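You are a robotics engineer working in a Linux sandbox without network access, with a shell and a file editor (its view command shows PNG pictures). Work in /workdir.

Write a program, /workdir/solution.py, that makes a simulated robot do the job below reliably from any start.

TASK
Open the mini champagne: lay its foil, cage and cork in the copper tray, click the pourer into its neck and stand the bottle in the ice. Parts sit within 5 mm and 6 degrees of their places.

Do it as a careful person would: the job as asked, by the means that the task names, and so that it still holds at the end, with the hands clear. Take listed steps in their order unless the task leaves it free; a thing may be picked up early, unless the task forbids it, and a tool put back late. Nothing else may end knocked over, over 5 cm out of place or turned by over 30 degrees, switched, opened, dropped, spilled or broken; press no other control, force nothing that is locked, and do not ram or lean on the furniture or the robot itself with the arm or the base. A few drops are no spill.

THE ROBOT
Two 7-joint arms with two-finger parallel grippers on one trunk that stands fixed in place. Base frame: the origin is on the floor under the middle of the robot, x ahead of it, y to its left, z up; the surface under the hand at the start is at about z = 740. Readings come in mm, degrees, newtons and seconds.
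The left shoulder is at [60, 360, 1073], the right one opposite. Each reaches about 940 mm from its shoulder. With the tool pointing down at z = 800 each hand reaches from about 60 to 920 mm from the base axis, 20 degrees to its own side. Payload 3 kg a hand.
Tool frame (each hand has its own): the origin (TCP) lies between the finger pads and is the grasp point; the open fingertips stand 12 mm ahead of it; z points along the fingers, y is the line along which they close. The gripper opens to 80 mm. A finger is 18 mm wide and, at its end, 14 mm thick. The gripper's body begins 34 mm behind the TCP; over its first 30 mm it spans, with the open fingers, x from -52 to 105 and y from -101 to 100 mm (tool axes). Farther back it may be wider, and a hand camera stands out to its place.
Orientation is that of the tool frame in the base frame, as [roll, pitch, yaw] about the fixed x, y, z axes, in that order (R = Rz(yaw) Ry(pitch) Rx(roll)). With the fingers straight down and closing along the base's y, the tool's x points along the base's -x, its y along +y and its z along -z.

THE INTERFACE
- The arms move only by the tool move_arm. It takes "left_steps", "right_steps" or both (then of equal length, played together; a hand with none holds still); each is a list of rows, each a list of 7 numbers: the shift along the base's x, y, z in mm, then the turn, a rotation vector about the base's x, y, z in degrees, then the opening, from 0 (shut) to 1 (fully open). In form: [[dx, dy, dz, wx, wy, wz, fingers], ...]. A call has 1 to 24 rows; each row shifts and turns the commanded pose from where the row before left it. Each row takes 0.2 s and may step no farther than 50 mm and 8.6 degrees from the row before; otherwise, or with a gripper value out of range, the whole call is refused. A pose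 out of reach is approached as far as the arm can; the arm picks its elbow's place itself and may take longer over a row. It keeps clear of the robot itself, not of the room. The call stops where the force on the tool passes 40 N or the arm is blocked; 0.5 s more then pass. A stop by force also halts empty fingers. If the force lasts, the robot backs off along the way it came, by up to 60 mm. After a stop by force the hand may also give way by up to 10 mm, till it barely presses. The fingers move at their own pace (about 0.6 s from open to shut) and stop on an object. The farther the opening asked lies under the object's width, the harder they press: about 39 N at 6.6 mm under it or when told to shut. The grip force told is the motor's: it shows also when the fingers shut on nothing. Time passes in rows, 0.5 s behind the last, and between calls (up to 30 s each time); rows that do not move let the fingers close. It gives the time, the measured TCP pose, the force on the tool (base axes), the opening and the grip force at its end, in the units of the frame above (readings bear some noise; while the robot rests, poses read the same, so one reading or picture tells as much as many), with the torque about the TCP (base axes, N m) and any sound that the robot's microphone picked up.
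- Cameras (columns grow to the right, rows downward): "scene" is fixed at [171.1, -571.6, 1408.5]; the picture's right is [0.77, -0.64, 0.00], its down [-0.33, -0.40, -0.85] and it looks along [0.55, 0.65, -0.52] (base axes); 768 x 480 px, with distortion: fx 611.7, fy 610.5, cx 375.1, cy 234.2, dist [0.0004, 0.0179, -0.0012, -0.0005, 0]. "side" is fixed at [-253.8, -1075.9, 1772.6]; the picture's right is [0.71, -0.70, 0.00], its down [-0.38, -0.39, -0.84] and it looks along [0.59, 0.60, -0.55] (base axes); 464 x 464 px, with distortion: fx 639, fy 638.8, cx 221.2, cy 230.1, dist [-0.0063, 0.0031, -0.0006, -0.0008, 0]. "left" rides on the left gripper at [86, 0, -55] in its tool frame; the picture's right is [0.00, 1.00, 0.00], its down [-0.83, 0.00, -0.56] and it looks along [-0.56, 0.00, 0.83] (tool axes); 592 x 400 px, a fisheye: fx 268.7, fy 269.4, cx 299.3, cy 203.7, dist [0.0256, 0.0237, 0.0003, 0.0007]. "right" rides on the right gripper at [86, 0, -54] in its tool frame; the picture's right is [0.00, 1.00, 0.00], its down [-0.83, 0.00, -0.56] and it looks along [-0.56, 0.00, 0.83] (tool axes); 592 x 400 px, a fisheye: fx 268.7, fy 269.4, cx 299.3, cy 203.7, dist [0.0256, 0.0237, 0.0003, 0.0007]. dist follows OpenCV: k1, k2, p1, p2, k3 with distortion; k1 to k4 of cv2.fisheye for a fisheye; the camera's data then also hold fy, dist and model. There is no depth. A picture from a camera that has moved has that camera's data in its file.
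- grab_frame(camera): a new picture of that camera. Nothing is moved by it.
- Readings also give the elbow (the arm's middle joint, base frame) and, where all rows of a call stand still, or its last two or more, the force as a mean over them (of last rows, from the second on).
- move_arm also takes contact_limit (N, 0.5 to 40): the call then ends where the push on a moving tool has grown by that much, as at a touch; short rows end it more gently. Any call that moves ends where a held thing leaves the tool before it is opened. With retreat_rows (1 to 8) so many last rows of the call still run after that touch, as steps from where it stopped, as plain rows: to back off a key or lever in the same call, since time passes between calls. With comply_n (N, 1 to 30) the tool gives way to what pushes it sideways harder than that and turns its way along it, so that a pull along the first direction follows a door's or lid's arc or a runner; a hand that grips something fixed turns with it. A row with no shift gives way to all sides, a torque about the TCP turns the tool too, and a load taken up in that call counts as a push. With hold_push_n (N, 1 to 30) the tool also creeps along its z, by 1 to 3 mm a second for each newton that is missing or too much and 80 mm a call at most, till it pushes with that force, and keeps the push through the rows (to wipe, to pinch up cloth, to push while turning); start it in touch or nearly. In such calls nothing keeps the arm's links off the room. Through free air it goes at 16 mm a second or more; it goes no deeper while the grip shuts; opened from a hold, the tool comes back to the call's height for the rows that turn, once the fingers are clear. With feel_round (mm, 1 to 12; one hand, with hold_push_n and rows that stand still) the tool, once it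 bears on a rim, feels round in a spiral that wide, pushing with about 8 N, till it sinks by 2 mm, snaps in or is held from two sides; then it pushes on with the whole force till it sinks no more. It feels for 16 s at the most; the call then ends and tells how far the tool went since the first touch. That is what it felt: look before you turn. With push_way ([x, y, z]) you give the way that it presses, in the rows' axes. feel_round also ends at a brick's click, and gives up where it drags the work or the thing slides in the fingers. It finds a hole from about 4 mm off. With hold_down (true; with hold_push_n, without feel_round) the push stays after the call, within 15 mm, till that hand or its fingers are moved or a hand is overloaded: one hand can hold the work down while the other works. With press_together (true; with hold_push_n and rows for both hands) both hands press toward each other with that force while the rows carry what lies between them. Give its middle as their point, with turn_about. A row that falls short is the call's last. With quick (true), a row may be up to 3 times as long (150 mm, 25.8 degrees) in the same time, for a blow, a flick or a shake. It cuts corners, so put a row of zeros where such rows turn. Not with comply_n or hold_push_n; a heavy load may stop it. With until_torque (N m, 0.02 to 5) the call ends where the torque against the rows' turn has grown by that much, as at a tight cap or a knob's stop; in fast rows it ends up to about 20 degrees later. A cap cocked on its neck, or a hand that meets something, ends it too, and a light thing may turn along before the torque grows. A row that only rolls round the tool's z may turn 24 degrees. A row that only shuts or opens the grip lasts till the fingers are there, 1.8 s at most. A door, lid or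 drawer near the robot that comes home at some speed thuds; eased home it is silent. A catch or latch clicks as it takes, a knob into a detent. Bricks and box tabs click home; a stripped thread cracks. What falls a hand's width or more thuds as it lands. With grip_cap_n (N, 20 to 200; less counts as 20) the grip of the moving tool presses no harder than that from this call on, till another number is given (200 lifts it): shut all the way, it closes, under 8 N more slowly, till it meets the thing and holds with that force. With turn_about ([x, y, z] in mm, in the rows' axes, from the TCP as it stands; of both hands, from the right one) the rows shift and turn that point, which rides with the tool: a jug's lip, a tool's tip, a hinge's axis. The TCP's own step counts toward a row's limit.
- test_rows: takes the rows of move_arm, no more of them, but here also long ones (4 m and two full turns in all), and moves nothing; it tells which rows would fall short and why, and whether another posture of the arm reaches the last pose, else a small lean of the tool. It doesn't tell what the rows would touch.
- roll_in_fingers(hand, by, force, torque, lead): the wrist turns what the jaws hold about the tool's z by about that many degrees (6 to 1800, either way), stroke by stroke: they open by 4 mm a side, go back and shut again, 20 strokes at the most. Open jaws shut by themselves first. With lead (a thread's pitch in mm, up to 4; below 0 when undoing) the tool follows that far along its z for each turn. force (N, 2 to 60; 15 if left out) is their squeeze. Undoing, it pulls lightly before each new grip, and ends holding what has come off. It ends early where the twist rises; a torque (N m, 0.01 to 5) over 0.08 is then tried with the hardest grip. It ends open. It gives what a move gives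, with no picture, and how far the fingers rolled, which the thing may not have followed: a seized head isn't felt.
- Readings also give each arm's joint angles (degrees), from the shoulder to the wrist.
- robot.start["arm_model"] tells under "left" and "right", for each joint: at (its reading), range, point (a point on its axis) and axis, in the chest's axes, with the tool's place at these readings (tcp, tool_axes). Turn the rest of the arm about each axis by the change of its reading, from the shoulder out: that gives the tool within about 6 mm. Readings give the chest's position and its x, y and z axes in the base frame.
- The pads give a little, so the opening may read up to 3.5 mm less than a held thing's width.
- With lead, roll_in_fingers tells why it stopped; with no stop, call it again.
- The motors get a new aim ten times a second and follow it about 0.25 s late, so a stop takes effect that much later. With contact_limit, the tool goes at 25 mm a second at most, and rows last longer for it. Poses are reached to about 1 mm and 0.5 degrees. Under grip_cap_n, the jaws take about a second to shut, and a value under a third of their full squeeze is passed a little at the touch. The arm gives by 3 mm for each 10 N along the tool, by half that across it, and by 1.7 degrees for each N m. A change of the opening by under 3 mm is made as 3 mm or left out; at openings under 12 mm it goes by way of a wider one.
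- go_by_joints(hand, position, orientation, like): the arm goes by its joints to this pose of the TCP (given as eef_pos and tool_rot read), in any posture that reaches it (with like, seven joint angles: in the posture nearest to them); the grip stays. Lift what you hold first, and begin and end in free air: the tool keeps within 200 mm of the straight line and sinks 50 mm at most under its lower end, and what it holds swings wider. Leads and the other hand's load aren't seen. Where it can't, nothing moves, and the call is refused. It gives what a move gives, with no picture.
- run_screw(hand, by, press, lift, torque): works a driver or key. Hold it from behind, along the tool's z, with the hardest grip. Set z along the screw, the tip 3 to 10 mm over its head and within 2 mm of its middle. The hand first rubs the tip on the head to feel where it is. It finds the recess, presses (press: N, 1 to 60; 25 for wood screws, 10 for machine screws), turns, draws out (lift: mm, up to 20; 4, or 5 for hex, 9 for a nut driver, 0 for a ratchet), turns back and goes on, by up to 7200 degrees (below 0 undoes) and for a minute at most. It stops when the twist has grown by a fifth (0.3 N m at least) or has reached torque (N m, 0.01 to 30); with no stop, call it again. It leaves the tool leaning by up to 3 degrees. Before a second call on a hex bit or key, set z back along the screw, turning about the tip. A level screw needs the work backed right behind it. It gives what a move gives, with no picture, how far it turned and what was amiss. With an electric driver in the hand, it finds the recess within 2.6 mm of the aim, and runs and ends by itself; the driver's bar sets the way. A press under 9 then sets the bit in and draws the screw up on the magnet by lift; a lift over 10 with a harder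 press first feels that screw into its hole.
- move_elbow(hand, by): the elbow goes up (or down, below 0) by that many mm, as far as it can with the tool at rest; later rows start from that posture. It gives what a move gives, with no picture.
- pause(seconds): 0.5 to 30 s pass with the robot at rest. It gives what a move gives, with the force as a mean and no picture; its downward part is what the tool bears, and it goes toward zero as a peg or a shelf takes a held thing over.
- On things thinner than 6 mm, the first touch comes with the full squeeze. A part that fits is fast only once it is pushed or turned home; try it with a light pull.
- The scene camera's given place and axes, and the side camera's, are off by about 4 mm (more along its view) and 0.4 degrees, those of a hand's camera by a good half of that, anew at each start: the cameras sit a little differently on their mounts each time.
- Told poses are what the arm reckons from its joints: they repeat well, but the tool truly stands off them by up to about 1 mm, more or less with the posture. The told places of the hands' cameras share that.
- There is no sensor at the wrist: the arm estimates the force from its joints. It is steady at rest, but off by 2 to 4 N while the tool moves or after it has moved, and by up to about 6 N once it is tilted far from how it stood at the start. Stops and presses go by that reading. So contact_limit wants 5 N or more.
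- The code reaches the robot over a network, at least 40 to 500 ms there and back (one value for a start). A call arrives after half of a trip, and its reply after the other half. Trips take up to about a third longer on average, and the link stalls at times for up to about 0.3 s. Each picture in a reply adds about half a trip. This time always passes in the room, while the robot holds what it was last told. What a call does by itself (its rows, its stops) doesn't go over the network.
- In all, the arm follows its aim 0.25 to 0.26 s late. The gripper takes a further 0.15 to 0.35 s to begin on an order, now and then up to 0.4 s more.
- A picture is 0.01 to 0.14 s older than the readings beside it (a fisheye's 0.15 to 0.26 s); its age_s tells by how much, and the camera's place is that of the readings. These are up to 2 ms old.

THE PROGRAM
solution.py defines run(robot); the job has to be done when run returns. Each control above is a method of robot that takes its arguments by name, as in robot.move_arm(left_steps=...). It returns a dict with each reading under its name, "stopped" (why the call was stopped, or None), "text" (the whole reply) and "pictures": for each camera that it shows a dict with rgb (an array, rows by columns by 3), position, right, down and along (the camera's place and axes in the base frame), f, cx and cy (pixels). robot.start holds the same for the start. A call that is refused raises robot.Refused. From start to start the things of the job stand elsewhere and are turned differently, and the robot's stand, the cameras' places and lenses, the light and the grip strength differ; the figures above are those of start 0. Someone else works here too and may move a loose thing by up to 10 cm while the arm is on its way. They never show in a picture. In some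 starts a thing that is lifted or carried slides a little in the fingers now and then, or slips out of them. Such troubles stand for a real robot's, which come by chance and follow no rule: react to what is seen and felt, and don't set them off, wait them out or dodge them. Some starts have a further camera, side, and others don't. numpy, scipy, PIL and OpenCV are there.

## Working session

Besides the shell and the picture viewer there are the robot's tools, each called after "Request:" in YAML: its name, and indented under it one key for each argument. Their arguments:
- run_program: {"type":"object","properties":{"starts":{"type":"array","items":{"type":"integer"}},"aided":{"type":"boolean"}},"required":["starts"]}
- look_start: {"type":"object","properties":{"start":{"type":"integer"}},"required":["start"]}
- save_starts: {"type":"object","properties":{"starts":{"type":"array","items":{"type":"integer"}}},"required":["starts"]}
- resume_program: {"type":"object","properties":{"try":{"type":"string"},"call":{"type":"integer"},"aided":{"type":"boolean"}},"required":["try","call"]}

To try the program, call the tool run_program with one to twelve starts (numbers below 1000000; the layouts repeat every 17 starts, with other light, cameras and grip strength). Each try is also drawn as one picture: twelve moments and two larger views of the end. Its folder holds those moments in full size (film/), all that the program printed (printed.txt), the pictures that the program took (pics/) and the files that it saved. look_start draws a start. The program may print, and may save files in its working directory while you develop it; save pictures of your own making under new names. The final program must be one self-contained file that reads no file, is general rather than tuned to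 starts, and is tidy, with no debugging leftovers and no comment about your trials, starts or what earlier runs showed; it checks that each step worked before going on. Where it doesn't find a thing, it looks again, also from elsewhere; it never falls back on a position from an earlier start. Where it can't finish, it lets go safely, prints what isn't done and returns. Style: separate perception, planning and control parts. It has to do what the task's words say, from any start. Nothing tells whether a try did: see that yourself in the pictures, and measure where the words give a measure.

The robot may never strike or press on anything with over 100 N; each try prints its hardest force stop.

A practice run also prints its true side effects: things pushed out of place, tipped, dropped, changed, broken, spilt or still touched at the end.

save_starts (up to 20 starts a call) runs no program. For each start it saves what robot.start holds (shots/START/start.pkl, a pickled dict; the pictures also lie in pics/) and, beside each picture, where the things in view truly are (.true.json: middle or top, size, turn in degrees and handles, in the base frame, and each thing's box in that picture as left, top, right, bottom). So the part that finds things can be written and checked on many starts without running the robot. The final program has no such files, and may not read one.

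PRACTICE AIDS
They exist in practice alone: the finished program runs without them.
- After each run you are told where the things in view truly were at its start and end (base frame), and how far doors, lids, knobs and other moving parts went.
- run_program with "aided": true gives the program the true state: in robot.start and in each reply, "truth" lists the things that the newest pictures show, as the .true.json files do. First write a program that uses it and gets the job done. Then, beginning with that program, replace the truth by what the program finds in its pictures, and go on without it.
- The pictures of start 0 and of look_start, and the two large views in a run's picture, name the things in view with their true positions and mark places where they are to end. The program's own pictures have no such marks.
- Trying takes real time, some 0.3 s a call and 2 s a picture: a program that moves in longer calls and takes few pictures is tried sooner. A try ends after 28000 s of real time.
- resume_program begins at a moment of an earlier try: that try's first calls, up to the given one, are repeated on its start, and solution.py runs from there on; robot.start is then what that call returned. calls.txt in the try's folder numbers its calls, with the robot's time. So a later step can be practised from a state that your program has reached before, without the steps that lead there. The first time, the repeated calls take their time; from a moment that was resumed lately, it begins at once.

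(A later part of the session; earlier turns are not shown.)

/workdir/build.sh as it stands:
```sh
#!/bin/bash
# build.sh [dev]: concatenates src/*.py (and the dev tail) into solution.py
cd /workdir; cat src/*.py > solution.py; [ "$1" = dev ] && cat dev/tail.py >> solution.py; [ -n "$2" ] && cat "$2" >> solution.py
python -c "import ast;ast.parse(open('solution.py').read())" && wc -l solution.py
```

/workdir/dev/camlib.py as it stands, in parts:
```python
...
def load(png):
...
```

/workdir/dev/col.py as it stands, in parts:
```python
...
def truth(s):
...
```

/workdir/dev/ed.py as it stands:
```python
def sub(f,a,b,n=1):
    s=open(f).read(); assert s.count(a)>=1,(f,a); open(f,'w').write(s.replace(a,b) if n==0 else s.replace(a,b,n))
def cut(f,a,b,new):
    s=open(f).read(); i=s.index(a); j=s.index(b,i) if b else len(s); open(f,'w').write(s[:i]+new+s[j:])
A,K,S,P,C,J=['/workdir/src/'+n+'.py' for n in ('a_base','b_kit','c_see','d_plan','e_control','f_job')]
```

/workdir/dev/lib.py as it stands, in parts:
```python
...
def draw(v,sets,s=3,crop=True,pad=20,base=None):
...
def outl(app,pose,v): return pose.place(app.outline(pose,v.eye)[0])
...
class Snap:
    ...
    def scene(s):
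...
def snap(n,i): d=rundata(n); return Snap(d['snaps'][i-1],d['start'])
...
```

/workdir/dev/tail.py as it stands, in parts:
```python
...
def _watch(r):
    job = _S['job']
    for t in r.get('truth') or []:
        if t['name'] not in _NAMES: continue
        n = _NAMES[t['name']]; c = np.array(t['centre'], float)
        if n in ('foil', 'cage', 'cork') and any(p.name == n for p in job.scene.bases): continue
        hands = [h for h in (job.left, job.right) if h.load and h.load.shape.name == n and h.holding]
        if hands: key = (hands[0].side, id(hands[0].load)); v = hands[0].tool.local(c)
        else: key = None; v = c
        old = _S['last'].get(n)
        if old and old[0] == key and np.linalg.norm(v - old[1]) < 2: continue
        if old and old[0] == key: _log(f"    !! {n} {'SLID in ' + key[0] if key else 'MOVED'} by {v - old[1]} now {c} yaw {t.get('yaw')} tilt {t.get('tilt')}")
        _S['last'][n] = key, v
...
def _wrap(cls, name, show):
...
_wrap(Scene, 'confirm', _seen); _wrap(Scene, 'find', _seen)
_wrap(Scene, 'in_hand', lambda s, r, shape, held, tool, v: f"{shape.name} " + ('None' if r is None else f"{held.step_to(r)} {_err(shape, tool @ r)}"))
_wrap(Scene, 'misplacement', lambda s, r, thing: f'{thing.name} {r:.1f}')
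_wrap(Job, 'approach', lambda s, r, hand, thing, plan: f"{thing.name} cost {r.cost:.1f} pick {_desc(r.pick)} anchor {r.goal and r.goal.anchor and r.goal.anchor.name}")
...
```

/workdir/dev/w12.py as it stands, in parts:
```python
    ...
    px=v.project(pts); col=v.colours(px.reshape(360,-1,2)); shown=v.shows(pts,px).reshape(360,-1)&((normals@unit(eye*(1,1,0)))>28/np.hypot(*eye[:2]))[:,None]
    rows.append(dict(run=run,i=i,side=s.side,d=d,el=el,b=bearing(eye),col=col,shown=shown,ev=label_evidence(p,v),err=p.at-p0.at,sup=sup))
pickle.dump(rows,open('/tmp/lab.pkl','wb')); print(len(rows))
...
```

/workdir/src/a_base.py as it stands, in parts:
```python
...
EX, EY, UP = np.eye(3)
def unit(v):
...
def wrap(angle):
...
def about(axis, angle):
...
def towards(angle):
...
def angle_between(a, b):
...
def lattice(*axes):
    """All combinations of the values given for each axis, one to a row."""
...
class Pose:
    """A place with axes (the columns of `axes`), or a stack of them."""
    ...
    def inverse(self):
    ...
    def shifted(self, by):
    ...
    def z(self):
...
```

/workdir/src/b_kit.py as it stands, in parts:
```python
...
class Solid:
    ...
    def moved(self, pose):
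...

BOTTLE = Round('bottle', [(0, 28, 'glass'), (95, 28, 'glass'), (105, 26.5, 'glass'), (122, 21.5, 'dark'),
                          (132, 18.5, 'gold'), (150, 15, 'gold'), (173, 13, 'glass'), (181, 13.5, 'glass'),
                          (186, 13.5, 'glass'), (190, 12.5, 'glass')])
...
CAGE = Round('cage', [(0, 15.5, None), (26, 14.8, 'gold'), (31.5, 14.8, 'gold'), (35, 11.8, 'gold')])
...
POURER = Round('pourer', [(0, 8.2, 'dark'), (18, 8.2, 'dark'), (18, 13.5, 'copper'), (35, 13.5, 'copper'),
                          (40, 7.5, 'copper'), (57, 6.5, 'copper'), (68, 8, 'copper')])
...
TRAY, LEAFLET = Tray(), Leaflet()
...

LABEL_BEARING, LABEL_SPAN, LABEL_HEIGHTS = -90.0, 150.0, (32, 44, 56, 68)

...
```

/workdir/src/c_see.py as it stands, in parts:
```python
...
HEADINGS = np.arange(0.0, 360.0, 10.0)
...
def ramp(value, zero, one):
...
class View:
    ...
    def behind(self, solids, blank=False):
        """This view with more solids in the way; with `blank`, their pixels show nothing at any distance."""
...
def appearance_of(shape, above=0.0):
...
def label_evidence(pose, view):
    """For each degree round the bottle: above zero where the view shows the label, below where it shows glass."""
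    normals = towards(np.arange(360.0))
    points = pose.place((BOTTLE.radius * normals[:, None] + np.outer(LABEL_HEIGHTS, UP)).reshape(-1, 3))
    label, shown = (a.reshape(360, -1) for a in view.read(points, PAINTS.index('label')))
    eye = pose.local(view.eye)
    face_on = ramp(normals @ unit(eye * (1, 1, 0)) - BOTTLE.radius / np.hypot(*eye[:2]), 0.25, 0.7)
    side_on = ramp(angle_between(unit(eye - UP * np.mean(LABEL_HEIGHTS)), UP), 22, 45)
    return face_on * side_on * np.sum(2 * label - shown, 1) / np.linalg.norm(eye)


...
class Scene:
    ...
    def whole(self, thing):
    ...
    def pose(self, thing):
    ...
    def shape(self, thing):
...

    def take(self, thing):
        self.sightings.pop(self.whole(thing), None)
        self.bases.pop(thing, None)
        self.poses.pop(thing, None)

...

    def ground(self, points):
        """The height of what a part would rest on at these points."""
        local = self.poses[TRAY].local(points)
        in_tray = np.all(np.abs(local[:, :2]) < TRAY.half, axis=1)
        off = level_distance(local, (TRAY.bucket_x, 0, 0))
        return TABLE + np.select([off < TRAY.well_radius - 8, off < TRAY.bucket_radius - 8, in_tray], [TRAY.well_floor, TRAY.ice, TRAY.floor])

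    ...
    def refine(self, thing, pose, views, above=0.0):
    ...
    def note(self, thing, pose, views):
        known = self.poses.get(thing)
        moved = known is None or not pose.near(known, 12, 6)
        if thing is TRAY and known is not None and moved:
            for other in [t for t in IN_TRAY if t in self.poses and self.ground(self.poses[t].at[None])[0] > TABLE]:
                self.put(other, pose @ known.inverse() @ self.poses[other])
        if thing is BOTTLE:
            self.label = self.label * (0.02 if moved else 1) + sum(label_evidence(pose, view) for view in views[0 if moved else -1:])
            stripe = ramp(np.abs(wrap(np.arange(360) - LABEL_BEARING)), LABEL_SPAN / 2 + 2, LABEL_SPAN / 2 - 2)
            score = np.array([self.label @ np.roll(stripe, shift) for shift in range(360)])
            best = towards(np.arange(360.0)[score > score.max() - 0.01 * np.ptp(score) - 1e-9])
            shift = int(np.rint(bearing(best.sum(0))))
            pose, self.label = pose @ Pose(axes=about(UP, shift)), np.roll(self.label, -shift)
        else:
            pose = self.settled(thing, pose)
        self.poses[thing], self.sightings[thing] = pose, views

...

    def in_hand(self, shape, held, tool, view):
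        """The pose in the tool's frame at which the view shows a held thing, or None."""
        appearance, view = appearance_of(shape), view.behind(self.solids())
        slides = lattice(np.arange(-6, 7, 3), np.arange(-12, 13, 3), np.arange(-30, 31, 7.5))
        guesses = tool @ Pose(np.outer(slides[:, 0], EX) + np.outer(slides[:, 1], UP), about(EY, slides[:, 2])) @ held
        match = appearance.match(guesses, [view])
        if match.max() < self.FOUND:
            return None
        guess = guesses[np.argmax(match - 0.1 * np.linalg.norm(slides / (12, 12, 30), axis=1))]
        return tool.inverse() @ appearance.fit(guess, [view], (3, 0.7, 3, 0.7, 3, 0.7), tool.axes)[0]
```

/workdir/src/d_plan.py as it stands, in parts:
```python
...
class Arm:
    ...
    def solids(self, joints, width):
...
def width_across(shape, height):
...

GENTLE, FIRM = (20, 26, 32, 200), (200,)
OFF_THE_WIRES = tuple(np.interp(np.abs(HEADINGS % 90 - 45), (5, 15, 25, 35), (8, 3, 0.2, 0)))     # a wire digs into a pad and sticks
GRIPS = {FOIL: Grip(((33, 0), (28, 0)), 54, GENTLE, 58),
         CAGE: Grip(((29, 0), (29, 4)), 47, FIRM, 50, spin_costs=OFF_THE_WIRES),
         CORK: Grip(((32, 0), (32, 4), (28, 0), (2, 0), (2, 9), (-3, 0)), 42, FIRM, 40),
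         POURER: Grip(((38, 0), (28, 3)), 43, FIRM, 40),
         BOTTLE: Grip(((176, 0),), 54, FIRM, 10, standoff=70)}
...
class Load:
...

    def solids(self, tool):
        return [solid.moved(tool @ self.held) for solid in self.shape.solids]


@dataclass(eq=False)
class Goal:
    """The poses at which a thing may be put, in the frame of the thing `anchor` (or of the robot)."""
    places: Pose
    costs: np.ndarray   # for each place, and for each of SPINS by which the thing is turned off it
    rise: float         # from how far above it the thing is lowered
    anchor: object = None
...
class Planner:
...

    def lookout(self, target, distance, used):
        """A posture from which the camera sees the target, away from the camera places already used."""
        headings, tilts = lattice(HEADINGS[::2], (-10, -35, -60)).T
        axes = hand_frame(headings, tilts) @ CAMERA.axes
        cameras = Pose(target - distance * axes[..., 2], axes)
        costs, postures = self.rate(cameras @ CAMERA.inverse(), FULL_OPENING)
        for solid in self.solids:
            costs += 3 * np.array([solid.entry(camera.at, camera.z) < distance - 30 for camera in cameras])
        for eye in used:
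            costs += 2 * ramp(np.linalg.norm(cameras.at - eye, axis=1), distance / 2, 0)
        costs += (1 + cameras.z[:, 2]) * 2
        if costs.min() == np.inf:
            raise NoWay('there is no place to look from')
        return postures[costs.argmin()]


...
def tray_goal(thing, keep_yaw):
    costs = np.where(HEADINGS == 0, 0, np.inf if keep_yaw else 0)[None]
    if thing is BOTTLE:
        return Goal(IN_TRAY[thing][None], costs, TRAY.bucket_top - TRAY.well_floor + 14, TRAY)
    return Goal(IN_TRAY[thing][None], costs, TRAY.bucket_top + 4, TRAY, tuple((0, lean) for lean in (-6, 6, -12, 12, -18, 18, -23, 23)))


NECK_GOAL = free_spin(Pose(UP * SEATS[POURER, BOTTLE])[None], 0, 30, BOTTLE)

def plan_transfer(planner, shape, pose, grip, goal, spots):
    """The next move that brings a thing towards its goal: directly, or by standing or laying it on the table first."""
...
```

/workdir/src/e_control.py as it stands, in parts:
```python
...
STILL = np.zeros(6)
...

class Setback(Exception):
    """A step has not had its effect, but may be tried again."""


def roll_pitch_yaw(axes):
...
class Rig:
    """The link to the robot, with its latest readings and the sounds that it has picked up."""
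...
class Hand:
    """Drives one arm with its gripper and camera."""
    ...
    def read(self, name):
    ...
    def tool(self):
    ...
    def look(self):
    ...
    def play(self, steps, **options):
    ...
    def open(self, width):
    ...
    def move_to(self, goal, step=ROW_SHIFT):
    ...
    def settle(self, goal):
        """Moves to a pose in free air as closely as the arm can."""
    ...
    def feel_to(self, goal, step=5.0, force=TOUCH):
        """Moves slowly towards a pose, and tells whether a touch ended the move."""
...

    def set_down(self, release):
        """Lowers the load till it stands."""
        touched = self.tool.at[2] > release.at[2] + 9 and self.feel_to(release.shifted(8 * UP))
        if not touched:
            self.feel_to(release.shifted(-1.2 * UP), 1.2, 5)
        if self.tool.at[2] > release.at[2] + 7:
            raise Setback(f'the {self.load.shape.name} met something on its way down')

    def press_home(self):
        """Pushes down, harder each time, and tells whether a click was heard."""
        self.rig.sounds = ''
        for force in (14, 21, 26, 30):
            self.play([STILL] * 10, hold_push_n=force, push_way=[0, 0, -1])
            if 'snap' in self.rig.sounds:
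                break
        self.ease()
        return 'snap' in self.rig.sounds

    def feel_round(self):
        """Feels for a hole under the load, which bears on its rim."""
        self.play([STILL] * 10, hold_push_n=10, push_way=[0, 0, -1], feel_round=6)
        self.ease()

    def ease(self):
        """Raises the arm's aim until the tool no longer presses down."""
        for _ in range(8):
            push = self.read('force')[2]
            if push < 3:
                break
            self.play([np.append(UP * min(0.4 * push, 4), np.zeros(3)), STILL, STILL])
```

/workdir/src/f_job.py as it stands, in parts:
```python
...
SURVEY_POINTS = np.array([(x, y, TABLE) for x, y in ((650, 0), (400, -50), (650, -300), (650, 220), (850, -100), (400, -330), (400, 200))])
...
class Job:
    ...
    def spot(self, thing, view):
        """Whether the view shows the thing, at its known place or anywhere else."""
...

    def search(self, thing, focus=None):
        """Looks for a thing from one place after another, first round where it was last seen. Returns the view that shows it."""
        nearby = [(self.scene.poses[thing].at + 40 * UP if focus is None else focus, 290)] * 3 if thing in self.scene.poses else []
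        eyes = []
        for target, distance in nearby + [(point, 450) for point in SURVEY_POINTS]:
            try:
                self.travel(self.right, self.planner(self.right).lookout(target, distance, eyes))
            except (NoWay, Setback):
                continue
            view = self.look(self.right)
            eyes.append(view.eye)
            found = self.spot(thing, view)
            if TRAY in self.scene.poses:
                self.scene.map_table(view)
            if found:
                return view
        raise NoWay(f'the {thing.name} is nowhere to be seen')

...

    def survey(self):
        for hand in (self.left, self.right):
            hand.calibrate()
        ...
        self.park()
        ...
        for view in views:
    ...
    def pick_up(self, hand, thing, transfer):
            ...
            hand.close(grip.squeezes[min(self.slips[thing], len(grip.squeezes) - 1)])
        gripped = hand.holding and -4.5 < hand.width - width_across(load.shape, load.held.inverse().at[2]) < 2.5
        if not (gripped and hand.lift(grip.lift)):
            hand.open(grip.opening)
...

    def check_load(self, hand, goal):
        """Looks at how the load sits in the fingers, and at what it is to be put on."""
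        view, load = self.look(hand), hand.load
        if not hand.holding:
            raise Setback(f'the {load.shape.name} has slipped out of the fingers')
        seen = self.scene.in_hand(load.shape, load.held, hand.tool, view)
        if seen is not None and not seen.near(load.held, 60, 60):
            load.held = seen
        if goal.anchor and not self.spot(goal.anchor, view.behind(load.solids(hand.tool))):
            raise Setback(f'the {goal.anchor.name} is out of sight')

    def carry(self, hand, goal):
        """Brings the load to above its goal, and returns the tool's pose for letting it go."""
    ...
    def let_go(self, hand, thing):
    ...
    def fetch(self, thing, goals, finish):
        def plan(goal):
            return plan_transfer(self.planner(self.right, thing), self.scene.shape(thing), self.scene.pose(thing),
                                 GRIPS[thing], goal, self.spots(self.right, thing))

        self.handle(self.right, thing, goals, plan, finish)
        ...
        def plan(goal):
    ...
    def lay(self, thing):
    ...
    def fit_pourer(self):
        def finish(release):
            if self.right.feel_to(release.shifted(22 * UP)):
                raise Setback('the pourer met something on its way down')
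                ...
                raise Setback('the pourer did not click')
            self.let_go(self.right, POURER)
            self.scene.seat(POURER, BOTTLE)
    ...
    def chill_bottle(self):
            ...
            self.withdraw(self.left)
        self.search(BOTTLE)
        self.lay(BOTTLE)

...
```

View /workdir/view/a.png

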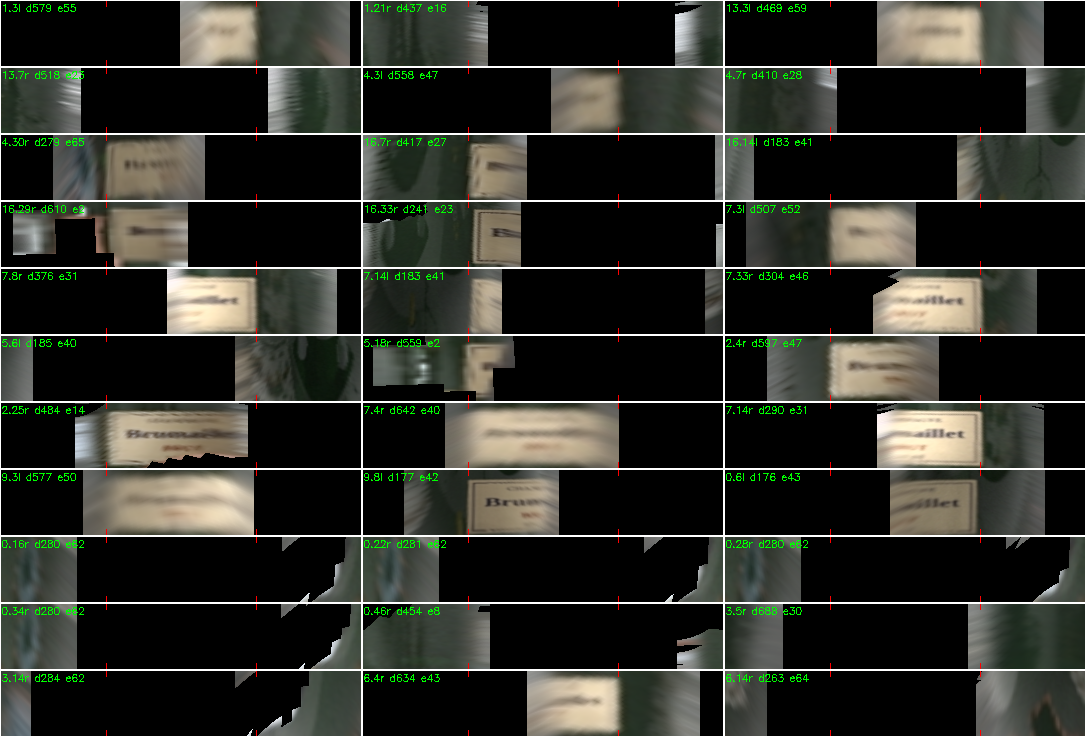

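```bash
cd /workdir/dev && cat > w13.py <<'E'
from lib import *
rows=pickle.load(open('/tmp/lab.pkl','rb')); out=[]
for r in rows:
    for sgn,e in ((-1,-165),(1,-15)):
        off=abs(wrap(r['b']-e)); a=(np.arange(-25,26)+e)%360; ev=r['ev'][a]*-sgn
        if off>75 or (np.abs(ev)>0).mean()<0.6 or ev[:25].sum()>=0 or ev[26:].sum()<=0: continue
        c=np.cumsum(ev); k=c.argmin()+0.5-25
        out.append((off,r['d'],r['el'],k,sgn,r['side']=='left',np.abs(ev[20:31]).mean()*100))
O=np.array(out)
for lo,hi in ((0,25),(25,45),(45,60),(60,75)):
  for dl,dh in ((0,330),(330,800)):
    m=(O[:,0]>=lo)&(O[:,0]<hi)&(O[:,1]>=dl)&(O[:,1]<dh); print(lo,hi,dl,'outward err',[f"{int(o[3]*o[4]*2)/2:g}{'L' if o[5] else ''}/e{o[2]:.0f}" for o in O[m]][:16])
E
OMP_NUM_THREADS=1 python w13.py | tr -d "'"
```

```text
0 25 0 outward err [-4.5/e66, -1.5L/e41, 0.5/e65, -1.5/e34, 1.5/e24, 4.5/e66, 2.5/e31, 1.5L/e42, -3.5L/e43, 1.5/e62]
0 25 330 outward err [1.5L/e55, 1.5L/e59, 1.5L/e47, -1.5/e27, -0.5/e27, -1.5/e2, 0.5L/e52, 1.5/e31, -0.5/e32, 4.5/e2, 1.5/e47, 0.5/e30, 0.5L/e52, 2.5/e26, 0.5/e23, 2.5/e27]
25 45 0 outward err [0.5L/e41, 1.5/e65, -5.5/e23, 2.5/e46, -1.5L/e41, -1.5/e49, 2.5L/e41, 1.5L/e42]
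25 45 330 outward err [0.5/e34, -0.5/e42, -1.5/e27, 2.5/e30, 1.5/e26, -0.5/e37, 1.5L/e64]
45 60 0 outward err [-1.5/e17, -1.5/e65, -1.5L/e41, 4.5/e64]
45 60 330 outward err [-2.5/e25, -0.5/e38, 2.5/e14]
60 75 0 outward err []
60 75 330 outward err []
```

```bash
cd /workdir/dev && cat > w13.py <<'E'
from lib import *
rows=pickle.load(open('/tmp/lab.pkl','rb')); out=[]; ims=[]
for r in rows:
    for sgn,e in ((-1,-165),(1,-15)):
        off=abs(wrap(r['b']-e)); a=(np.arange(-25,26)*sgn+e)%360; sh=r['shown'][a][:,10:52]
        rows_ok=sh[10:41].all(0)
        if off>60 or rows_ok.sum()<8 or r['el']>58: continue
        col=r['col'][a][:,10:52][:,rows_ok]; ks=[]
        for f in (col[...,0],col[...,0]-col[...,2]):
            g=-gaussian_filter1d(f.mean(1),1.0,order=1)[10:41]; w=np.maximum(g-0.5*g.max(),0); pk=g.argmax(); w[np.abs(np.arange(31)-pk)>6]=0; ks.append((w@np.arange(-15,16))/w.sum())
        out.append((off,r['d'],r['el'],*ks,sgn,r['side']=='left'))
        if abs(ks[0])>2.2: print(r['run'],r['i'],r['side'],np.round(out[-1],1),r['err'],round(r['sup'],2))
O=np.array(out); print(len(O))
for m in (O[:,1]<330,O[:,1]>=330,O[:,0]<30,O[:,0]>=30): print(m.sum(),O[m,3:5].mean(0),O[m,3:5].std(0),np.abs(O[m,3:5]).max(0))
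E
OMP_NUM_THREADS=1 python w13.py | tr -d "'"
```

```text
(38, 4) 10 left [ 23.1 174.   40.8  -2.2  -1.4   1.    1. ] [ 1.64 -1.9  -0.05] 0.61
(38, 16) 15 left [ 50.9 178.4  41.8  -5.2 -11.1   1.    1. ] [-0.34 -5.25  0.98] 0.66
(38, 16) 33 right [ 30.  241.1  22.8  -4.9  -3.7  -1.    0. ] [ 1.87  5.9  -1.86] 0.7
(38, 16) 35 right [ 50.1 351.   37.9  -2.2  -4.4  -1.    0. ] [-2.58  2.67 -0.46] 0.63
(38, 7) 14 left [ 45.  183.1  41.   -3.1  -3.2  -1.    1. ] [ 0.1  -3.29  0.12] 0.62
(38, 7) 31 right [ 50.6 239.5  23.9   4.    4.9   1.    0. ] [ 2.02  6.08 -0.63] 0.77
(38, 5) 6 left [ 57.4 184.8  39.5  10.9  -4.5   1.    1. ] [7.14 2.06 0.83] 0.76
(38, 5) 7 left [ 55.1 178.   41.3   8.2  -6.    1.    1. ] [6.69 1.5  0.63] 0.74
(38, 5) 18 right [  8.6 559.3   2.1   3.    5.1  -1.    0. ] [-2.98  3.1  -0.38] 0.79
(26, 7) 8 left [ 45.  183.   40.9  -3.   -3.1  -1.    1. ] [ 0.19 -3.22  0.33] 0.65
(26, 9) 16 right [ 36.5 217.   48.9  -2.3  -1.7   1.    0. ] [ 1.93  2.43 -0.45] 0.71
(24, 0) 6 left [ 12.6 176.5  42.9  -3.6  -2.9   1.    1. ] [ 0.21 -3.32  0.05] 0.62
46
20 [-0.07 -1.86] [3.98 3.92] [10.92 11.1 ]
26 [-0.27 -0.26] [1.23 2.92] [3.03 7.07]
28 [-0.38  0.05] [1.64 2.22] [4.91 5.44]
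18 [ 0.12 -2.52] [3.93 4.39] [10.92 11.1 ]
```

```bash
cd /workdir/dev && cat > w14.py <<'E'
from lib import *
ims=[]
for run,i in (((38,16),33),((38,16),15),((38,5),6),((38,7),31)):
    s=snap(run,i); t=s.truth['bottle']; sc=s.scene(); p0=Pose((*t['centre'][:2],740),about(UP,t['yaw'])); sc.poses[BOTTLE]=p0
    v=s.view.behind(sc.solids(BOTTLE)); p,sup=sc.refine(BOTTLE,p0,[v]); A=appearance_of(sc.shape(BOTTLE))
    print(s.side,p.at-p0.at,angle_between(p.z,UP),v.pose.axes.T@(p.at-p0.at),Pose(*s.d['mount']).at)
    im=np.array(draw(v,[outl(A,p0,v),outl(A,p,v)],s=3,pad=20)); ims.append(im)
h=max(i.shape[0] for i in ims); Image.fromarray(np.hstack([np.pad(i,((0,h-i.shape[0]),(0,2),(0,0))) for i in ims])).save('/workdir/view/a.png')
E
OMP_NUM_THREADS=1 python w14.py
```

```text
right [ 1.87  5.9  -1.86] 0.48987118972539573 [4.88 2.09 3.69] [ 1.11 -0.15  3.68]
left [-0.34 -5.25  0.98] 0.6563466442141057 [ 2.76 -3.31  3.17] [-0.27 -0.18 -1.29]
left [7.14 2.06 0.83] 0.5507614549620305 [-4.17 -4.17  4.6 ] [2.47 1.49 1.56]
right [ 2.02  6.08 -0.63] 0.7119654846671782 [4.99 2.95 2.8 ] [ 1.44 -1.28 -2.32]
```

View /workdir/view/a.png

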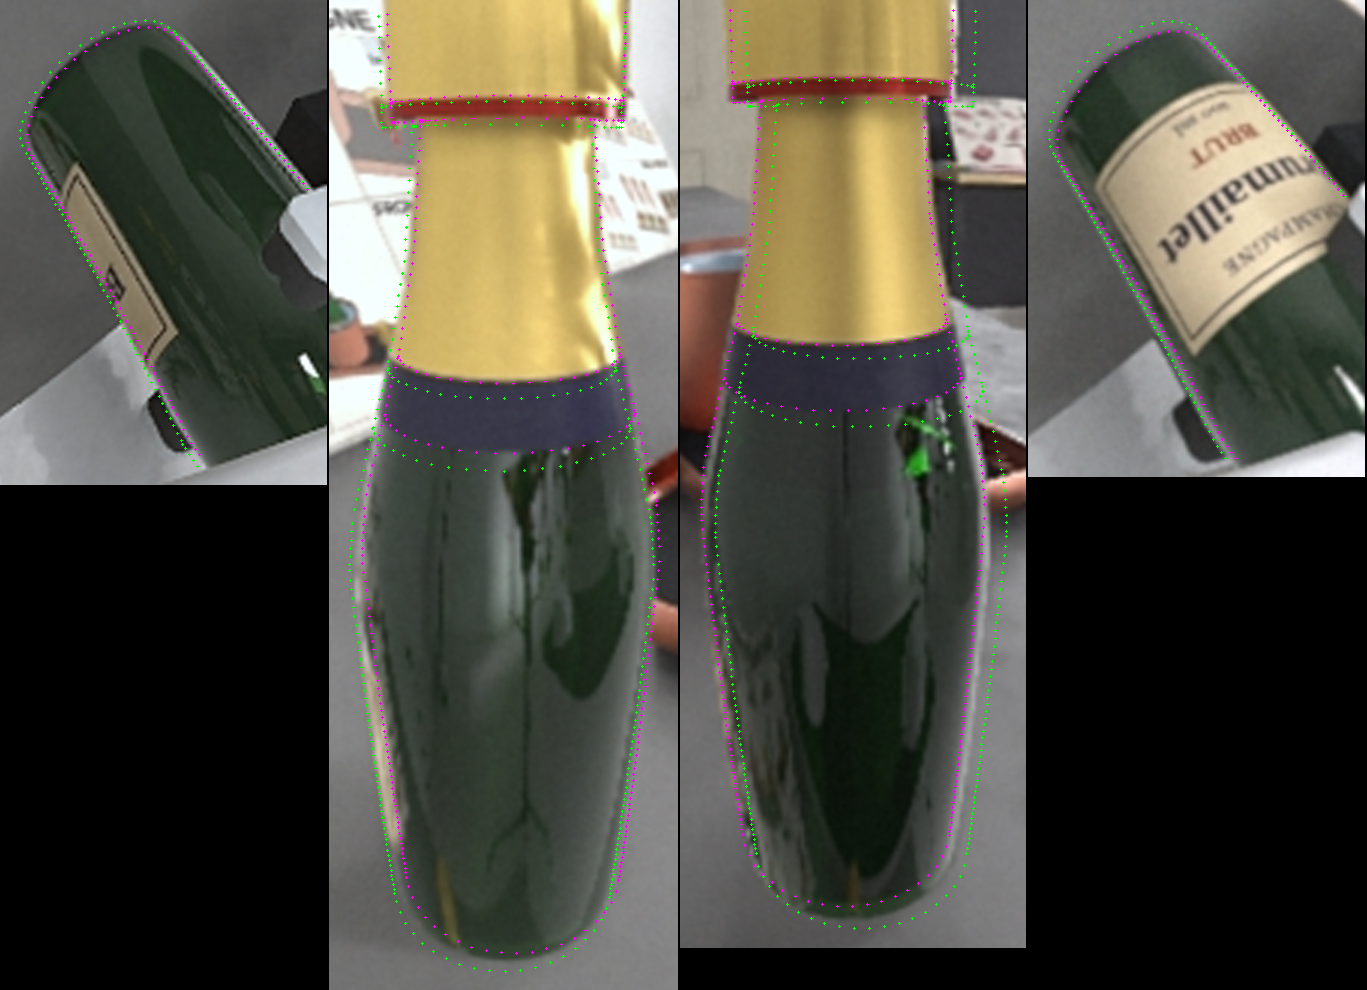

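```bash
cd /workdir/dev && cat > w15.py <<'E'
from lib import *
def stats():
    rows=pickle.load(open('/tmp/lab.pkl','rb'))
    for side in ('left','right'):
      for lo,hi in ((0,260),(260,340),(340,900)):
        R=[r for r in rows if r['side']==side and lo<=r['d']<hi]
        if R:
            E=np.array([[r['err']@towards(r['b']+0*r['d']+r['yaw']),r['err']@towards(r['b']+90+r['yaw'])] for r in R]); print(side,lo,len(R),'toward eye, lateral: mean',E.mean(0),'sd',E.std(0),'max',np.abs(E).max(0))
stats()
E
sed -i "s/sup=sup))/sup=sup,yaw=p0.yaw))/" w12.py; export OMP_NUM_THREADS=1; python w12.py; python w15.py; sed -i "s/BOTTLE = Round('bottle', \[(0, 28, 'glass'), /BOTTLE = Round('bottle', [(0, 23, 'glass'), (2, 26.3, 'glass'), (6, 28, 'glass'), /" ../src/b_kit.py; python w12.py; python w15.py; python w13.py
```

```text
192
left 0 16 toward eye, lateral: mean [-3.7   0.07] sd [1.22 2.18] max [6.25 4.02]
left 340 11 toward eye, lateral: mean [0.13 0.78] sd [1.35 0.98] max [2.85 2.63]
right 0 19 toward eye, lateral: mean [-2.35 -0.52] sd [1.96 1.38] max [6.4  4.36]
right 260 104 toward eye, lateral: mean [-0.69 -0.08] sd [1.35 1.3 ] max [5.19 3.35]
right 340 42 toward eye, lateral: mean [-3.82  0.06] sd [2.93 1.47] max [11.69  3.67]
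192
left 0 16 toward eye, lateral: mean [-4.51  0.1 ] sd [1.1  2.12] max [6.19 3.93]
left 340 11 toward eye, lateral: mean [1.07 0.79] sd [1.37 0.99] max [3.8  2.74]
right 0 19 toward eye, lateral: mean [-1.35 -0.54] sd [2.04 1.42] max [3.54 4.4 ]
right 260 104 toward eye, lateral: mean [-0.38  0.  ] sd [1.29 1.32] max [6.41 3.55]
right 340 42 toward eye, lateral: mean [-1.77  0.  ] sd [2.09 1.48] max [6.61 3.62]
(38, 4) 10 left [ 23.1 174.8  40.9  -2.4  -1.6   1.    1. ] [ 2.14 -3.02 -0.08] 0.58
(38, 16) 15 left [ 50.9 178.9  41.9  -5.3 -11.3   1.    1. ] [ 0.1  -5.96  0.99] 0.64
(38, 16) 22 right [ 20.1 264.6  33.6  -3.1  -1.8  -1.    0. ] [-3.79  5.2  -0.71] 0.56
(38, 16) 35 right [ 50.1 350.   37.8  -2.2  -4.3  -1.    0. ] [-1.33  2.15 -0.22] 0.62
(38, 7) 14 left [ 45.  183.8  41.1  -4.1  -4.3  -1.    1. ] [ 0.75 -4.16  0.14] 0.59
(38, 7) 31 right [ 50.5 235.2  24.2   4.5   5.2   1.    0. ] [-0.1   1.78 -0.49] 0.7
(38, 5) 6 left [ 57.4 184.7  39.5  10.8  -4.8   1.    1. ] [7.06 1.99 0.84] 0.74
(38, 5) 7 left [ 55.1 178.1  41.3   8.   -6.3   1.    1. ] [6.84 1.38 0.64] 0.75
(38, 5) 18 right [  8.6 559.3   2.1   3.    5.1  -1.    0. ] [-2.97  3.09 -0.38] 0.79
(26, 2) 25 right [ 55.  481.5  13.9  -2.7   8.1  -1.    0. ] [-0.    3.53  0.61] 0.72
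(26, 7) 8 left [ 45.  183.5  40.9  -3.7  -3.8  -1.    1. ] [ 0.64 -3.87  0.28] 0.62
(26, 7) 14 right [ 19.7 286.7  31.    2.2   2.9   1.    0. ] [-0.8   0.95  0.53] 0.55
(26, 9) 16 right [ 36.5 217.   48.9  -2.4  -1.7   1.    0. ] [ 1.93  2.42 -0.45] 0.7
(24, 0) 6 left [ 12.6 177.   43.   -3.6  -2.9   1.    1. ] [ 0.62 -4.08  0.04] 0.59
46
20 [ 0.18 -1.66] [3.97 4.21] [10.75 11.26]
26 [-0.25  0.32] [1.24 2.99] [3.01 8.08]
27 [-0.16  0.18] [1.52 2.23] [3.59 5.51]
19 [ 0.07 -1.57] [3.94 4.94] [10.75 11.26]
```

```bash
cd /workdir && grep -n -A22 "approach pourer" runs/038_start13/log.txt | cut -c1-190 | sed 's/ z\[[^]]*\]//; s/array//g; s/ q\[[^]]*\]//'; grep -h "SLID" runs/038*/log.txt | cut -c1-130 | head -30
```

```text
211:    approach pourer cost 0.4 pick [684.9 -90.3 781. ] h-20 t0 l0 anchor bottle (1.5s)
212-  #163 353s r 1  [685.  -90.2 830.8] h-20 t0 l-0 F[ 1.7 -0.2  0.9] w41.4  
213-  #164 356s r 10 {'contact_limit': 7.0} [685.  -90.  780.8] h-20 t0 l0 F[0.9 0.4 0.9] w41.4  
214-  #165 357s r 1 {'grip_cap_n': 200} [684.8 -90.  780.8] h-20 t-0 l0 F[1.4 0.9 0.3] w25.5  
215-    !! pourer MOVED by [-1.  0. 39.] now [684. -90. 816.] yaw -90.0 tilt 0
216-  #166 360s r 11  [684.4 -89.9 820. ] h-20 t-0 l0 F[0.1 0.  0.1] w25.5  
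217-    delivery 8 (0.1s)
218-  #167 362s r 8  [672.2  62.9 980.7] h-20 t0 l0 F[0.8 0.  1.3] w25.5  
219-  #169 picture 31 right
220-    in_hand pourer (([-2.1, -0. ,  1. ]), ([ 0.2, -0.6,  0. ])) ERR [ 1.6 -1.2 -0.5] yaw 90.0 tilt 0.7/0 (0.7s)
221-    confirm bottle True [669.9  62.5 739.9] y-170.0 ERR [ 0.7  0.1 -0.1] yaw 3.0 tilt 0.2/0 (0.1s)
222-  #170 366s r 1  [669.5  61.8 980.1] h-20 t0 l0 F[0.9 0.3 0.4] w25.5  
223-    carry [669.4  61.7 949.9] h-20 t0 l0 (0.9s)
224-  #171 367s r 2 {'contact_limit': 7.0} [669.7  61.7 971.1] h-20 t0 l0 F[1.7 0.7 0.5] w25.5  
225-  #172 370s r 14 {'contact_limit': 5} [669.5  61.3 952.3] h-20 t0 l1 F[1.7 1.5 0.4] w25.5  
226-  #173 373s r 10 {'hold_push_n': 14} [669.6  61.9 951. ] h-20 t0 l1 F[ 0.3 -0.3 13. ] w25.5  
227-  #174 376s r 10 {'hold_push_n': 21} [670.1  62.3 950. ] h-20 t1 l1 F[-1.5 -1.2 20.3] w25.5   heard: snap
228-  #175 377s r 3  [670.   62.1 949.9] h-20 t0 l1 F[-0.6 -0.4 13.6] w25.5  
229-  #176 378s r 3  [669.8  62.  949.9] h-20 t0 l1 F[0.5 0.4 8.7] w25.5  
230-  #177 380s r 3  [669.6  61.7 949.8] h-20 t0 l1 F[0.3 0.4 3.3] w25.5  
231-  #178 381s r 3  [669.7  61.8 949.8] h-20 t0 l1 F[0.8 0.3 0.8] w25.5  
232-  #179 382s r 1  [669.8  61.8 949.7] h-20 t0 l1 F[0.9 0.6 0.2] w42.5  
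233-  #180 384s r 5  [ 669.3   61.6 1000. ] h-20 t0 l1 F[ 0.5 -1.2 -0.6] w42.5  
```

```bash
cd /workdir && cat > dev/y6.py <<'E'

def run(robot):
    np.set_printoptions(precision=1, suppress=True, linewidth=200)
    rig=Rig(robot); h=Hand(rig,'right'); h.opening=0; a=h.tool
    def extra(): return [l for l in rig.reading['text'].splitlines() if not l.startswith(('left_','right_','time','chest','right joints','left joints'))]
    def tr():
        r=robot.grab_frame(camera='right'); return [(x['centre'],x['tilt']) for x in r['truth'] if 'pourer' in x['name']]
    for off in ((7,0),(0,-4),(-9,0),(0,0)):
        h.settle(a.shifted((*off,0))); h.feel_to(h.tool.shifted(-30*UP),1.5,5); print(off,'touch',h.tool.at-a.at,h.read('force'))
        h.play([STILL]*10,hold_push_n=8,push_way=[0,0,-1],feel_round=7); print('   ',h.tool.at-a.at,h.read('force'),extra(),tr())
        h.ease(); h.move_to(h.tool.shifted(UP*(a.at[2]-h.tool.at[2])),5); print('   up',h.read('force'),tr())
E
./build.sh x dev/y6.py
```

```text
2066 solution.py
```

Request:
resume_program:
  try: "038_start13"
  call: 170
  aided: true

```text
start 13: the program ran to its end; ended at 456 s after 30 calls; force stops 0; side effects: mini is still touched; mini pourer is still touched; picture: runs/039_start13/film.png
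truly, at the start (base frame, mm): chiller tray middle [821.0, -152.0, 788.0], turned 88.0 degrees; mini champagne bottle middle [774.0, 129.0, 835.0], turned -166.0 degrees; gold foil middle [774.0, 129.0, 932.0], turned -166.0 degrees; copper pourer middle [685.0, -90.0, 777.0], turned -90.0 degrees
truly, at the end (base frame, mm): chiller tray middle [799.0, -189.0, 788.0], turned 89.0 degrees; mini champagne bottle middle [669.0, 62.0, 835.0], turned -175.0 degrees; gold foil middle [765.0, -148.0, 765.0], turned 178.0 degrees; wire cage middle [775.0, -92.0, 761.0], turned 87.0 degrees; small cork middle [836.0, -124.0, 761.0], turned -36.0 degrees; copper pourer middle [678.0, 58.0, 977.0], turned -93.0 degrees; bottle leaflet middle [1069.0, -42.0, 873.0], turned -97.0 degrees
(7, 0) touch [  7.5   0.  -12. ] [0.9 0.2 1.5]
    [ 13.4   0.7 -12.1] [0.2 2.  7.2] ['the right tool went since the first touch: [5.7, 0.7, 0.0]'] [([683.0, 63.0, 964.0], 0)]
   up [ 2.6  0.3 -0.7] [([683.0, 62.0, 976.0], 0)]
(0, -4) touch [ -0.2  -4.  -12.2] [ 1.7 -0.2  1.5]
    [ -0.1  -1.  -28.9] [2.3 0.7 1.3] ['the right tool went since the first touch: [0.0, 2.7, -16.7]', 'stopped in row 10 (right hand): it sank and bears again, or is held from two sides; the commanded pose is now the measured one'] [([669.0, 61.0, 947.0], 0)]
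   up [ 1.4  0.5 -0.2] [([669.0, 61.0, 976.0], 0)]
(-9, 0) touch [ -8.7   0.2 -12. ] [ 1.  -0.2  2. ]
    [ -3.   -0.6 -12.4] [1.9 2.8 9.3] ['the right tool went since the first touch: [5.8, -1.3, -0.3]'] [([667.0, 62.0, 964.0], 1)]
   up [ 0.9  0.3 -0.7] [([667.0, 60.0, 977.0], 1)]
(0, 0) touch [ -0.3  -0.1 -29.1] [ 1.5 -0.6  3.4]
    [  5.7  -1.1 -28.7] [-6.   2.4  7.4] ['the right tool went since the first touch: [5.9, -1.2, 0.4]'] [([675.0, 61.0, 948.0], 2)]
   up [ 1.3 -0.1 -0.1] [([678.0, 58.0, 977.0], 7)]
```

```bash
cd /workdir/dev && cat > /tmp/e.py <<'E'
from ed import *
cut(S,"\n    def in_hand(self",None,"")
sub(S,"""    face_on = ramp(normals @ unit(eye * (1, 1, 0)) - BOTTLE.radius / np.hypot(*eye[:2]), 0.25, 0.7)
    side_on = ramp(angle_between(unit(eye - UP * np.mean(LABEL_HEIGHTS)), UP), 22, 45)
    return face_on * side_on * np.sum(2 * label - shown, 1) / np.linalg.norm(eye)
""","""    facing = normals @ unit(eye * (1, 1, 0)) - BOTTLE.radius / np.hypot(*eye[:2])
    face_on = 0.05 * ramp(facing, 0.25, 0.6) + ramp(facing, 0.6, 0.9) ** 2
    side_on = ramp(angle_between(unit(eye - UP * np.mean(LABEL_HEIGHTS)), UP), 22, 45)
    return face_on * side_on * ramp(np.linalg.norm(eye), 120, 300) * np.mean(2 * label - shown, 1)
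""")
sub(S,"""    def take(self, thing):
        self.sightings""","""    def take(self, thing):
        self.label *= 0.1 if thing is BOTTLE else 1
        self.sightings""")
sub(S,"""    def ground(self, points):""","""    def label_is_clear(self):
        \"\"\"Whether an edge of the label has been seen squarely, so that the bottle's turn is well known.\"\"\"
        beside = np.arange(4, 14)
        return max(min(self.label[edge - side * beside].mean(), -self.label[edge + side * beside].mean())
                   for edge, side in zip(LABEL_EDGES, (-1, 1))) > 0.2

    def ground(self, points):""")
sub(S,"""            stripe = ramp(np.abs(wrap(np.arange(360) - LABEL_BEARING)), LABEL_SPAN / 2 + 2, LABEL_SPAN / 2 - 2)
""","""            stripe = ramp(np.abs(wrap(np.arange(360) - np.mean(LABEL_EDGES))) - np.ptp(LABEL_EDGES) / 2, 2, -2)
""")
sub(S,"score.max() - 0.01 * np.ptp(score)","score.max() - 0.002 * np.ptp(score)")
sub(K,"LABEL_BEARING, LABEL_SPAN, LABEL_HEIGHTS = -90.0, 150.0, (32, 44, 56, 68)","LABEL_EDGES, LABEL_HEIGHTS = (-165, -15), (32, 44, 56, 68)     # bearings round the bottle, and heights on it")
sub(P,'''    def lookout(self, target, distance, used):
        """A posture from which the camera sees the target, away from the camera places already used."""
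        headings, tilts = lattice(HEADINGS[::2], (-10, -35, -60)).T''','''    def lookout(self, target, distance, used, fronts):
        """A posture from which the camera sees the target: from one of `fronts`, and away from the places already used."""
        headings, tilts = lattice(HEADINGS, (25, 10, -10, -35, -60)).T''')
sub(P,"        costs += (1 + cameras.z[:, 2]) * 2\n","        costs += (angle_between(-cameras.z[:, None], fronts).min(1) / 40) ** 2\n")
sub(P,"""    def solids(self, tool):
        return [solid.moved(tool @ self.held) for solid in self.shape.solids]
""","""    def solids(self, tool):
        return [solid.moved(tool @ self.held) for solid in self.shape.solids]

    def slid(self, width):
        \"\"\"The load as it must have slid along its axis for the fingers to be this far apart.\"\"\"
        gripped = self.held.inverse().at[2]
        fitting = [h for h in np.arange(self.shape.length) if fits_between(self.shape, h, width)]
        height = min([gripped] * int(fits_between(self.shape, gripped, width)) + fitting, key=lambda h: abs(h - gripped), default=gripped)
        return replace(self, held=self.held @ Pose(UP * (gripped - height)))
""")
sub(P,"""

GENTLE, FIRM""","""

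def fits_between(shape, height, width):
    \"\"\"Whether fingers that read this width may be holding the shape at this height.\"\"\"
    return -4.5 < width - width_across(shape, height) < 2.5


GENTLE, FIRM""")
sub(P,"54, GENTLE, 58)","54, GENTLE, 64)"); sub(P,"47, FIRM, 50,","47, FIRM, 56,"); sub(P,"42, FIRM, 40)","42, FIRM, 42)"); sub(P,"43, FIRM, 40)","43, FIRM, 46)")
sub(P,"TRAY.bucket_top - TRAY.well_floor + 14","TRAY.bucket_top - TRAY.well_floor + 26")
sub(P,"[None], 0, 30, BOTTLE)","[None], 0, 42, BOTTLE)")
cut(C,"    def set_down(self","    def press_home",'''    def lower(self, release):
        """Lowers the load till it bears on something, and tells how far above the release that is."""
        if self.tool.at[2] < release.at[2] + SLIDE + 3 or not self.feel_to(release.shifted((SLIDE + 2) * UP)):
            before = np.inf
            while min(before - 1.5, release.at[2] + 3 * SLIDE) > self.tool.at[2]:    # an early touch counts once it repeats
                before = self.tool.at[2]
                if not self.feel_to(release.shifted(-1.2 * UP), 1.2, 5) or self.tool.at[2] < release.at[2] + 3:
                    break
        return self.tool.at[2] - release.at[2]

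    def set_down(self, release):
        if self.lower(release) > SLIDE:
            raise Setback(f'the {self.load.shape.name} met something on its way down')

''')
sub(C,"min(before - 1.5, release.at[2] + 3 * SLIDE) > self.tool.at[2]:","self.tool.at[2] < before - 1.5:")
sub(C,"\n\n\nclass Setback","\nSLIDE = 20.0    # a load may have slid down in the fingers by this much, and then touches early\n\n\nclass Setback")
cut(C,"    def feel_round(self","    def ease",'''    def feel_round(self):
        """Feels for a hole under the load, which bears on its rim, and tells whether the load sank in."""
        height = self.tool.at[2]
        self.play([STILL] * 10, hold_push_n=8, push_way=[0, 0, -1], feel_round=6)
        self.ease()
        return self.tool.at[2] < height - 6

''')
sub(J,"        gripped = hand.holding and -4.5 < hand.width - width_across(load.shape, load.held.inverse().at[2]) < 2.5\n","        gripped = hand.holding and fits_between(load.shape, load.held.inverse().at[2], hand.width)\n")
cut(J,"    def check_load(self","    def carry",'''    def check_load(self, hand, goal):
        """Feels how the load sits in the fingers, and looks at what it is to be put on."""
        if not hand.holding:
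            raise Setback(f'the {hand.load.shape.name} has slipped out of the fingers')
        hand.load = hand.load.slid(hand.width)
        if goal.anchor and not self.spot(goal.anchor, self.look(hand).behind(hand.load.solids(hand.tool))):
            raise Setback(f'the {goal.anchor.name} is out of sight')

''')
cut(J,"            if self.right.feel_to(release.shifted(22 * UP)):","            self.let_go(self.right, POURER)",'''            short = self.right.lower(release.shifted(2 * UP))
            if short > SLIDE or (short > 12 and not self.right.feel_round()):
                raise Setback('the pourer did not find the neck')
            if not self.right.press_home():
                raise Setback('the pourer did not click')
''')
sub(J,"def search(self, thing, focus=None):","def search(self, thing, focus=None, fronts=UP[None]):")
sub(J,"""        nearby = [(self.scene.poses[thing].at + 40 * UP if focus is None else focus, 290)] * 3 if thing in self.scene.poses else []
""","""        nearby = [(self.scene.poses[thing].at + 40 * UP if focus is None else focus, 300, fronts)] * 3 if thing in self.scene.poses else []
""")
sub(J,"for target, distance in nearby + [(point, 450) for point in SURVEY_POINTS]:","for target, distance, fronts in nearby + [(point, 450, UP[None]) for point in SURVEY_POINTS]:")
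sub(J,"lookout(target, distance, eyes)","lookout(target, distance, eyes, fronts)")
sub(J,"""    def survey(self):""","""    def read_label(self):
        \"\"\"Looks squarely at an edge of the bottle's label, which tells how the bottle and its cage are turned.\"\"\"
        for _ in range(3):
            if not self.scene.label_is_clear():
                self.search(BOTTLE, fronts=towards(self.scene.pose(BOTTLE).yaw + np.array(LABEL_EDGES)))

    def survey(self):""")
sub(J,"""        def plan(goal):
            return plan_transfer(""","""        def plan(goal):
            if thing in (CAGE, BOTTLE) and self.scene.whole(thing) is BOTTLE:
                self.read_label()
            return plan_transfer(""")
sub(J,"        self.search(BOTTLE)\n        self.lay(BOTTLE)","        self.lay(BOTTLE)")
T='/workdir/dev/tail.py'
cut(T,"_wrap(Scene, 'in_hand'","_wrap(Scene, 'misplacement'","_wrap(Scene, 'label_is_clear', lambda s, r: r)\n_wrap(Hand, 'lower', lambda s, r, *a: f'{r:.1f}')\n")
sub(T,"        if hands: key","        if not hands and n == 'pourer' and job.right.load and job.right.load.shape.name == 'bottle': hands = [job.right]\n        if hands: key")
E
PYTHONPATH=. python /tmp/e.py; cd ..; grep -n "LABEL_BEARING\|LABEL_SPAN" src/*.py; ./build.sh dev; sed -n '/def lower/,/def press_home/p' src/e_control.py
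```

```text
2159 solution.py
    def lower(self, release):
        """Lowers the load till it bears on something, and tells how far above the release that is."""
        if self.tool.at[2] < release.at[2] + SLIDE + 3 or not self.feel_to(release.shifted((SLIDE + 2) * UP)):
            before = np.inf
            while self.tool.at[2] < before - 1.5:    # an early touch counts once it repeats
                before = self.tool.at[2]
                if not self.feel_to(release.shifted(-1.2 * UP), 1.2, 5) or self.tool.at[2] < release.at[2] + 3:
                    break
        return self.tool.at[2] - release.at[2]

    def set_down(self, release):
        if self.lower(release) > SLIDE:
            raise Setback(f'the {self.load.shape.name} met something on its way down')

    def press_home(self):
```

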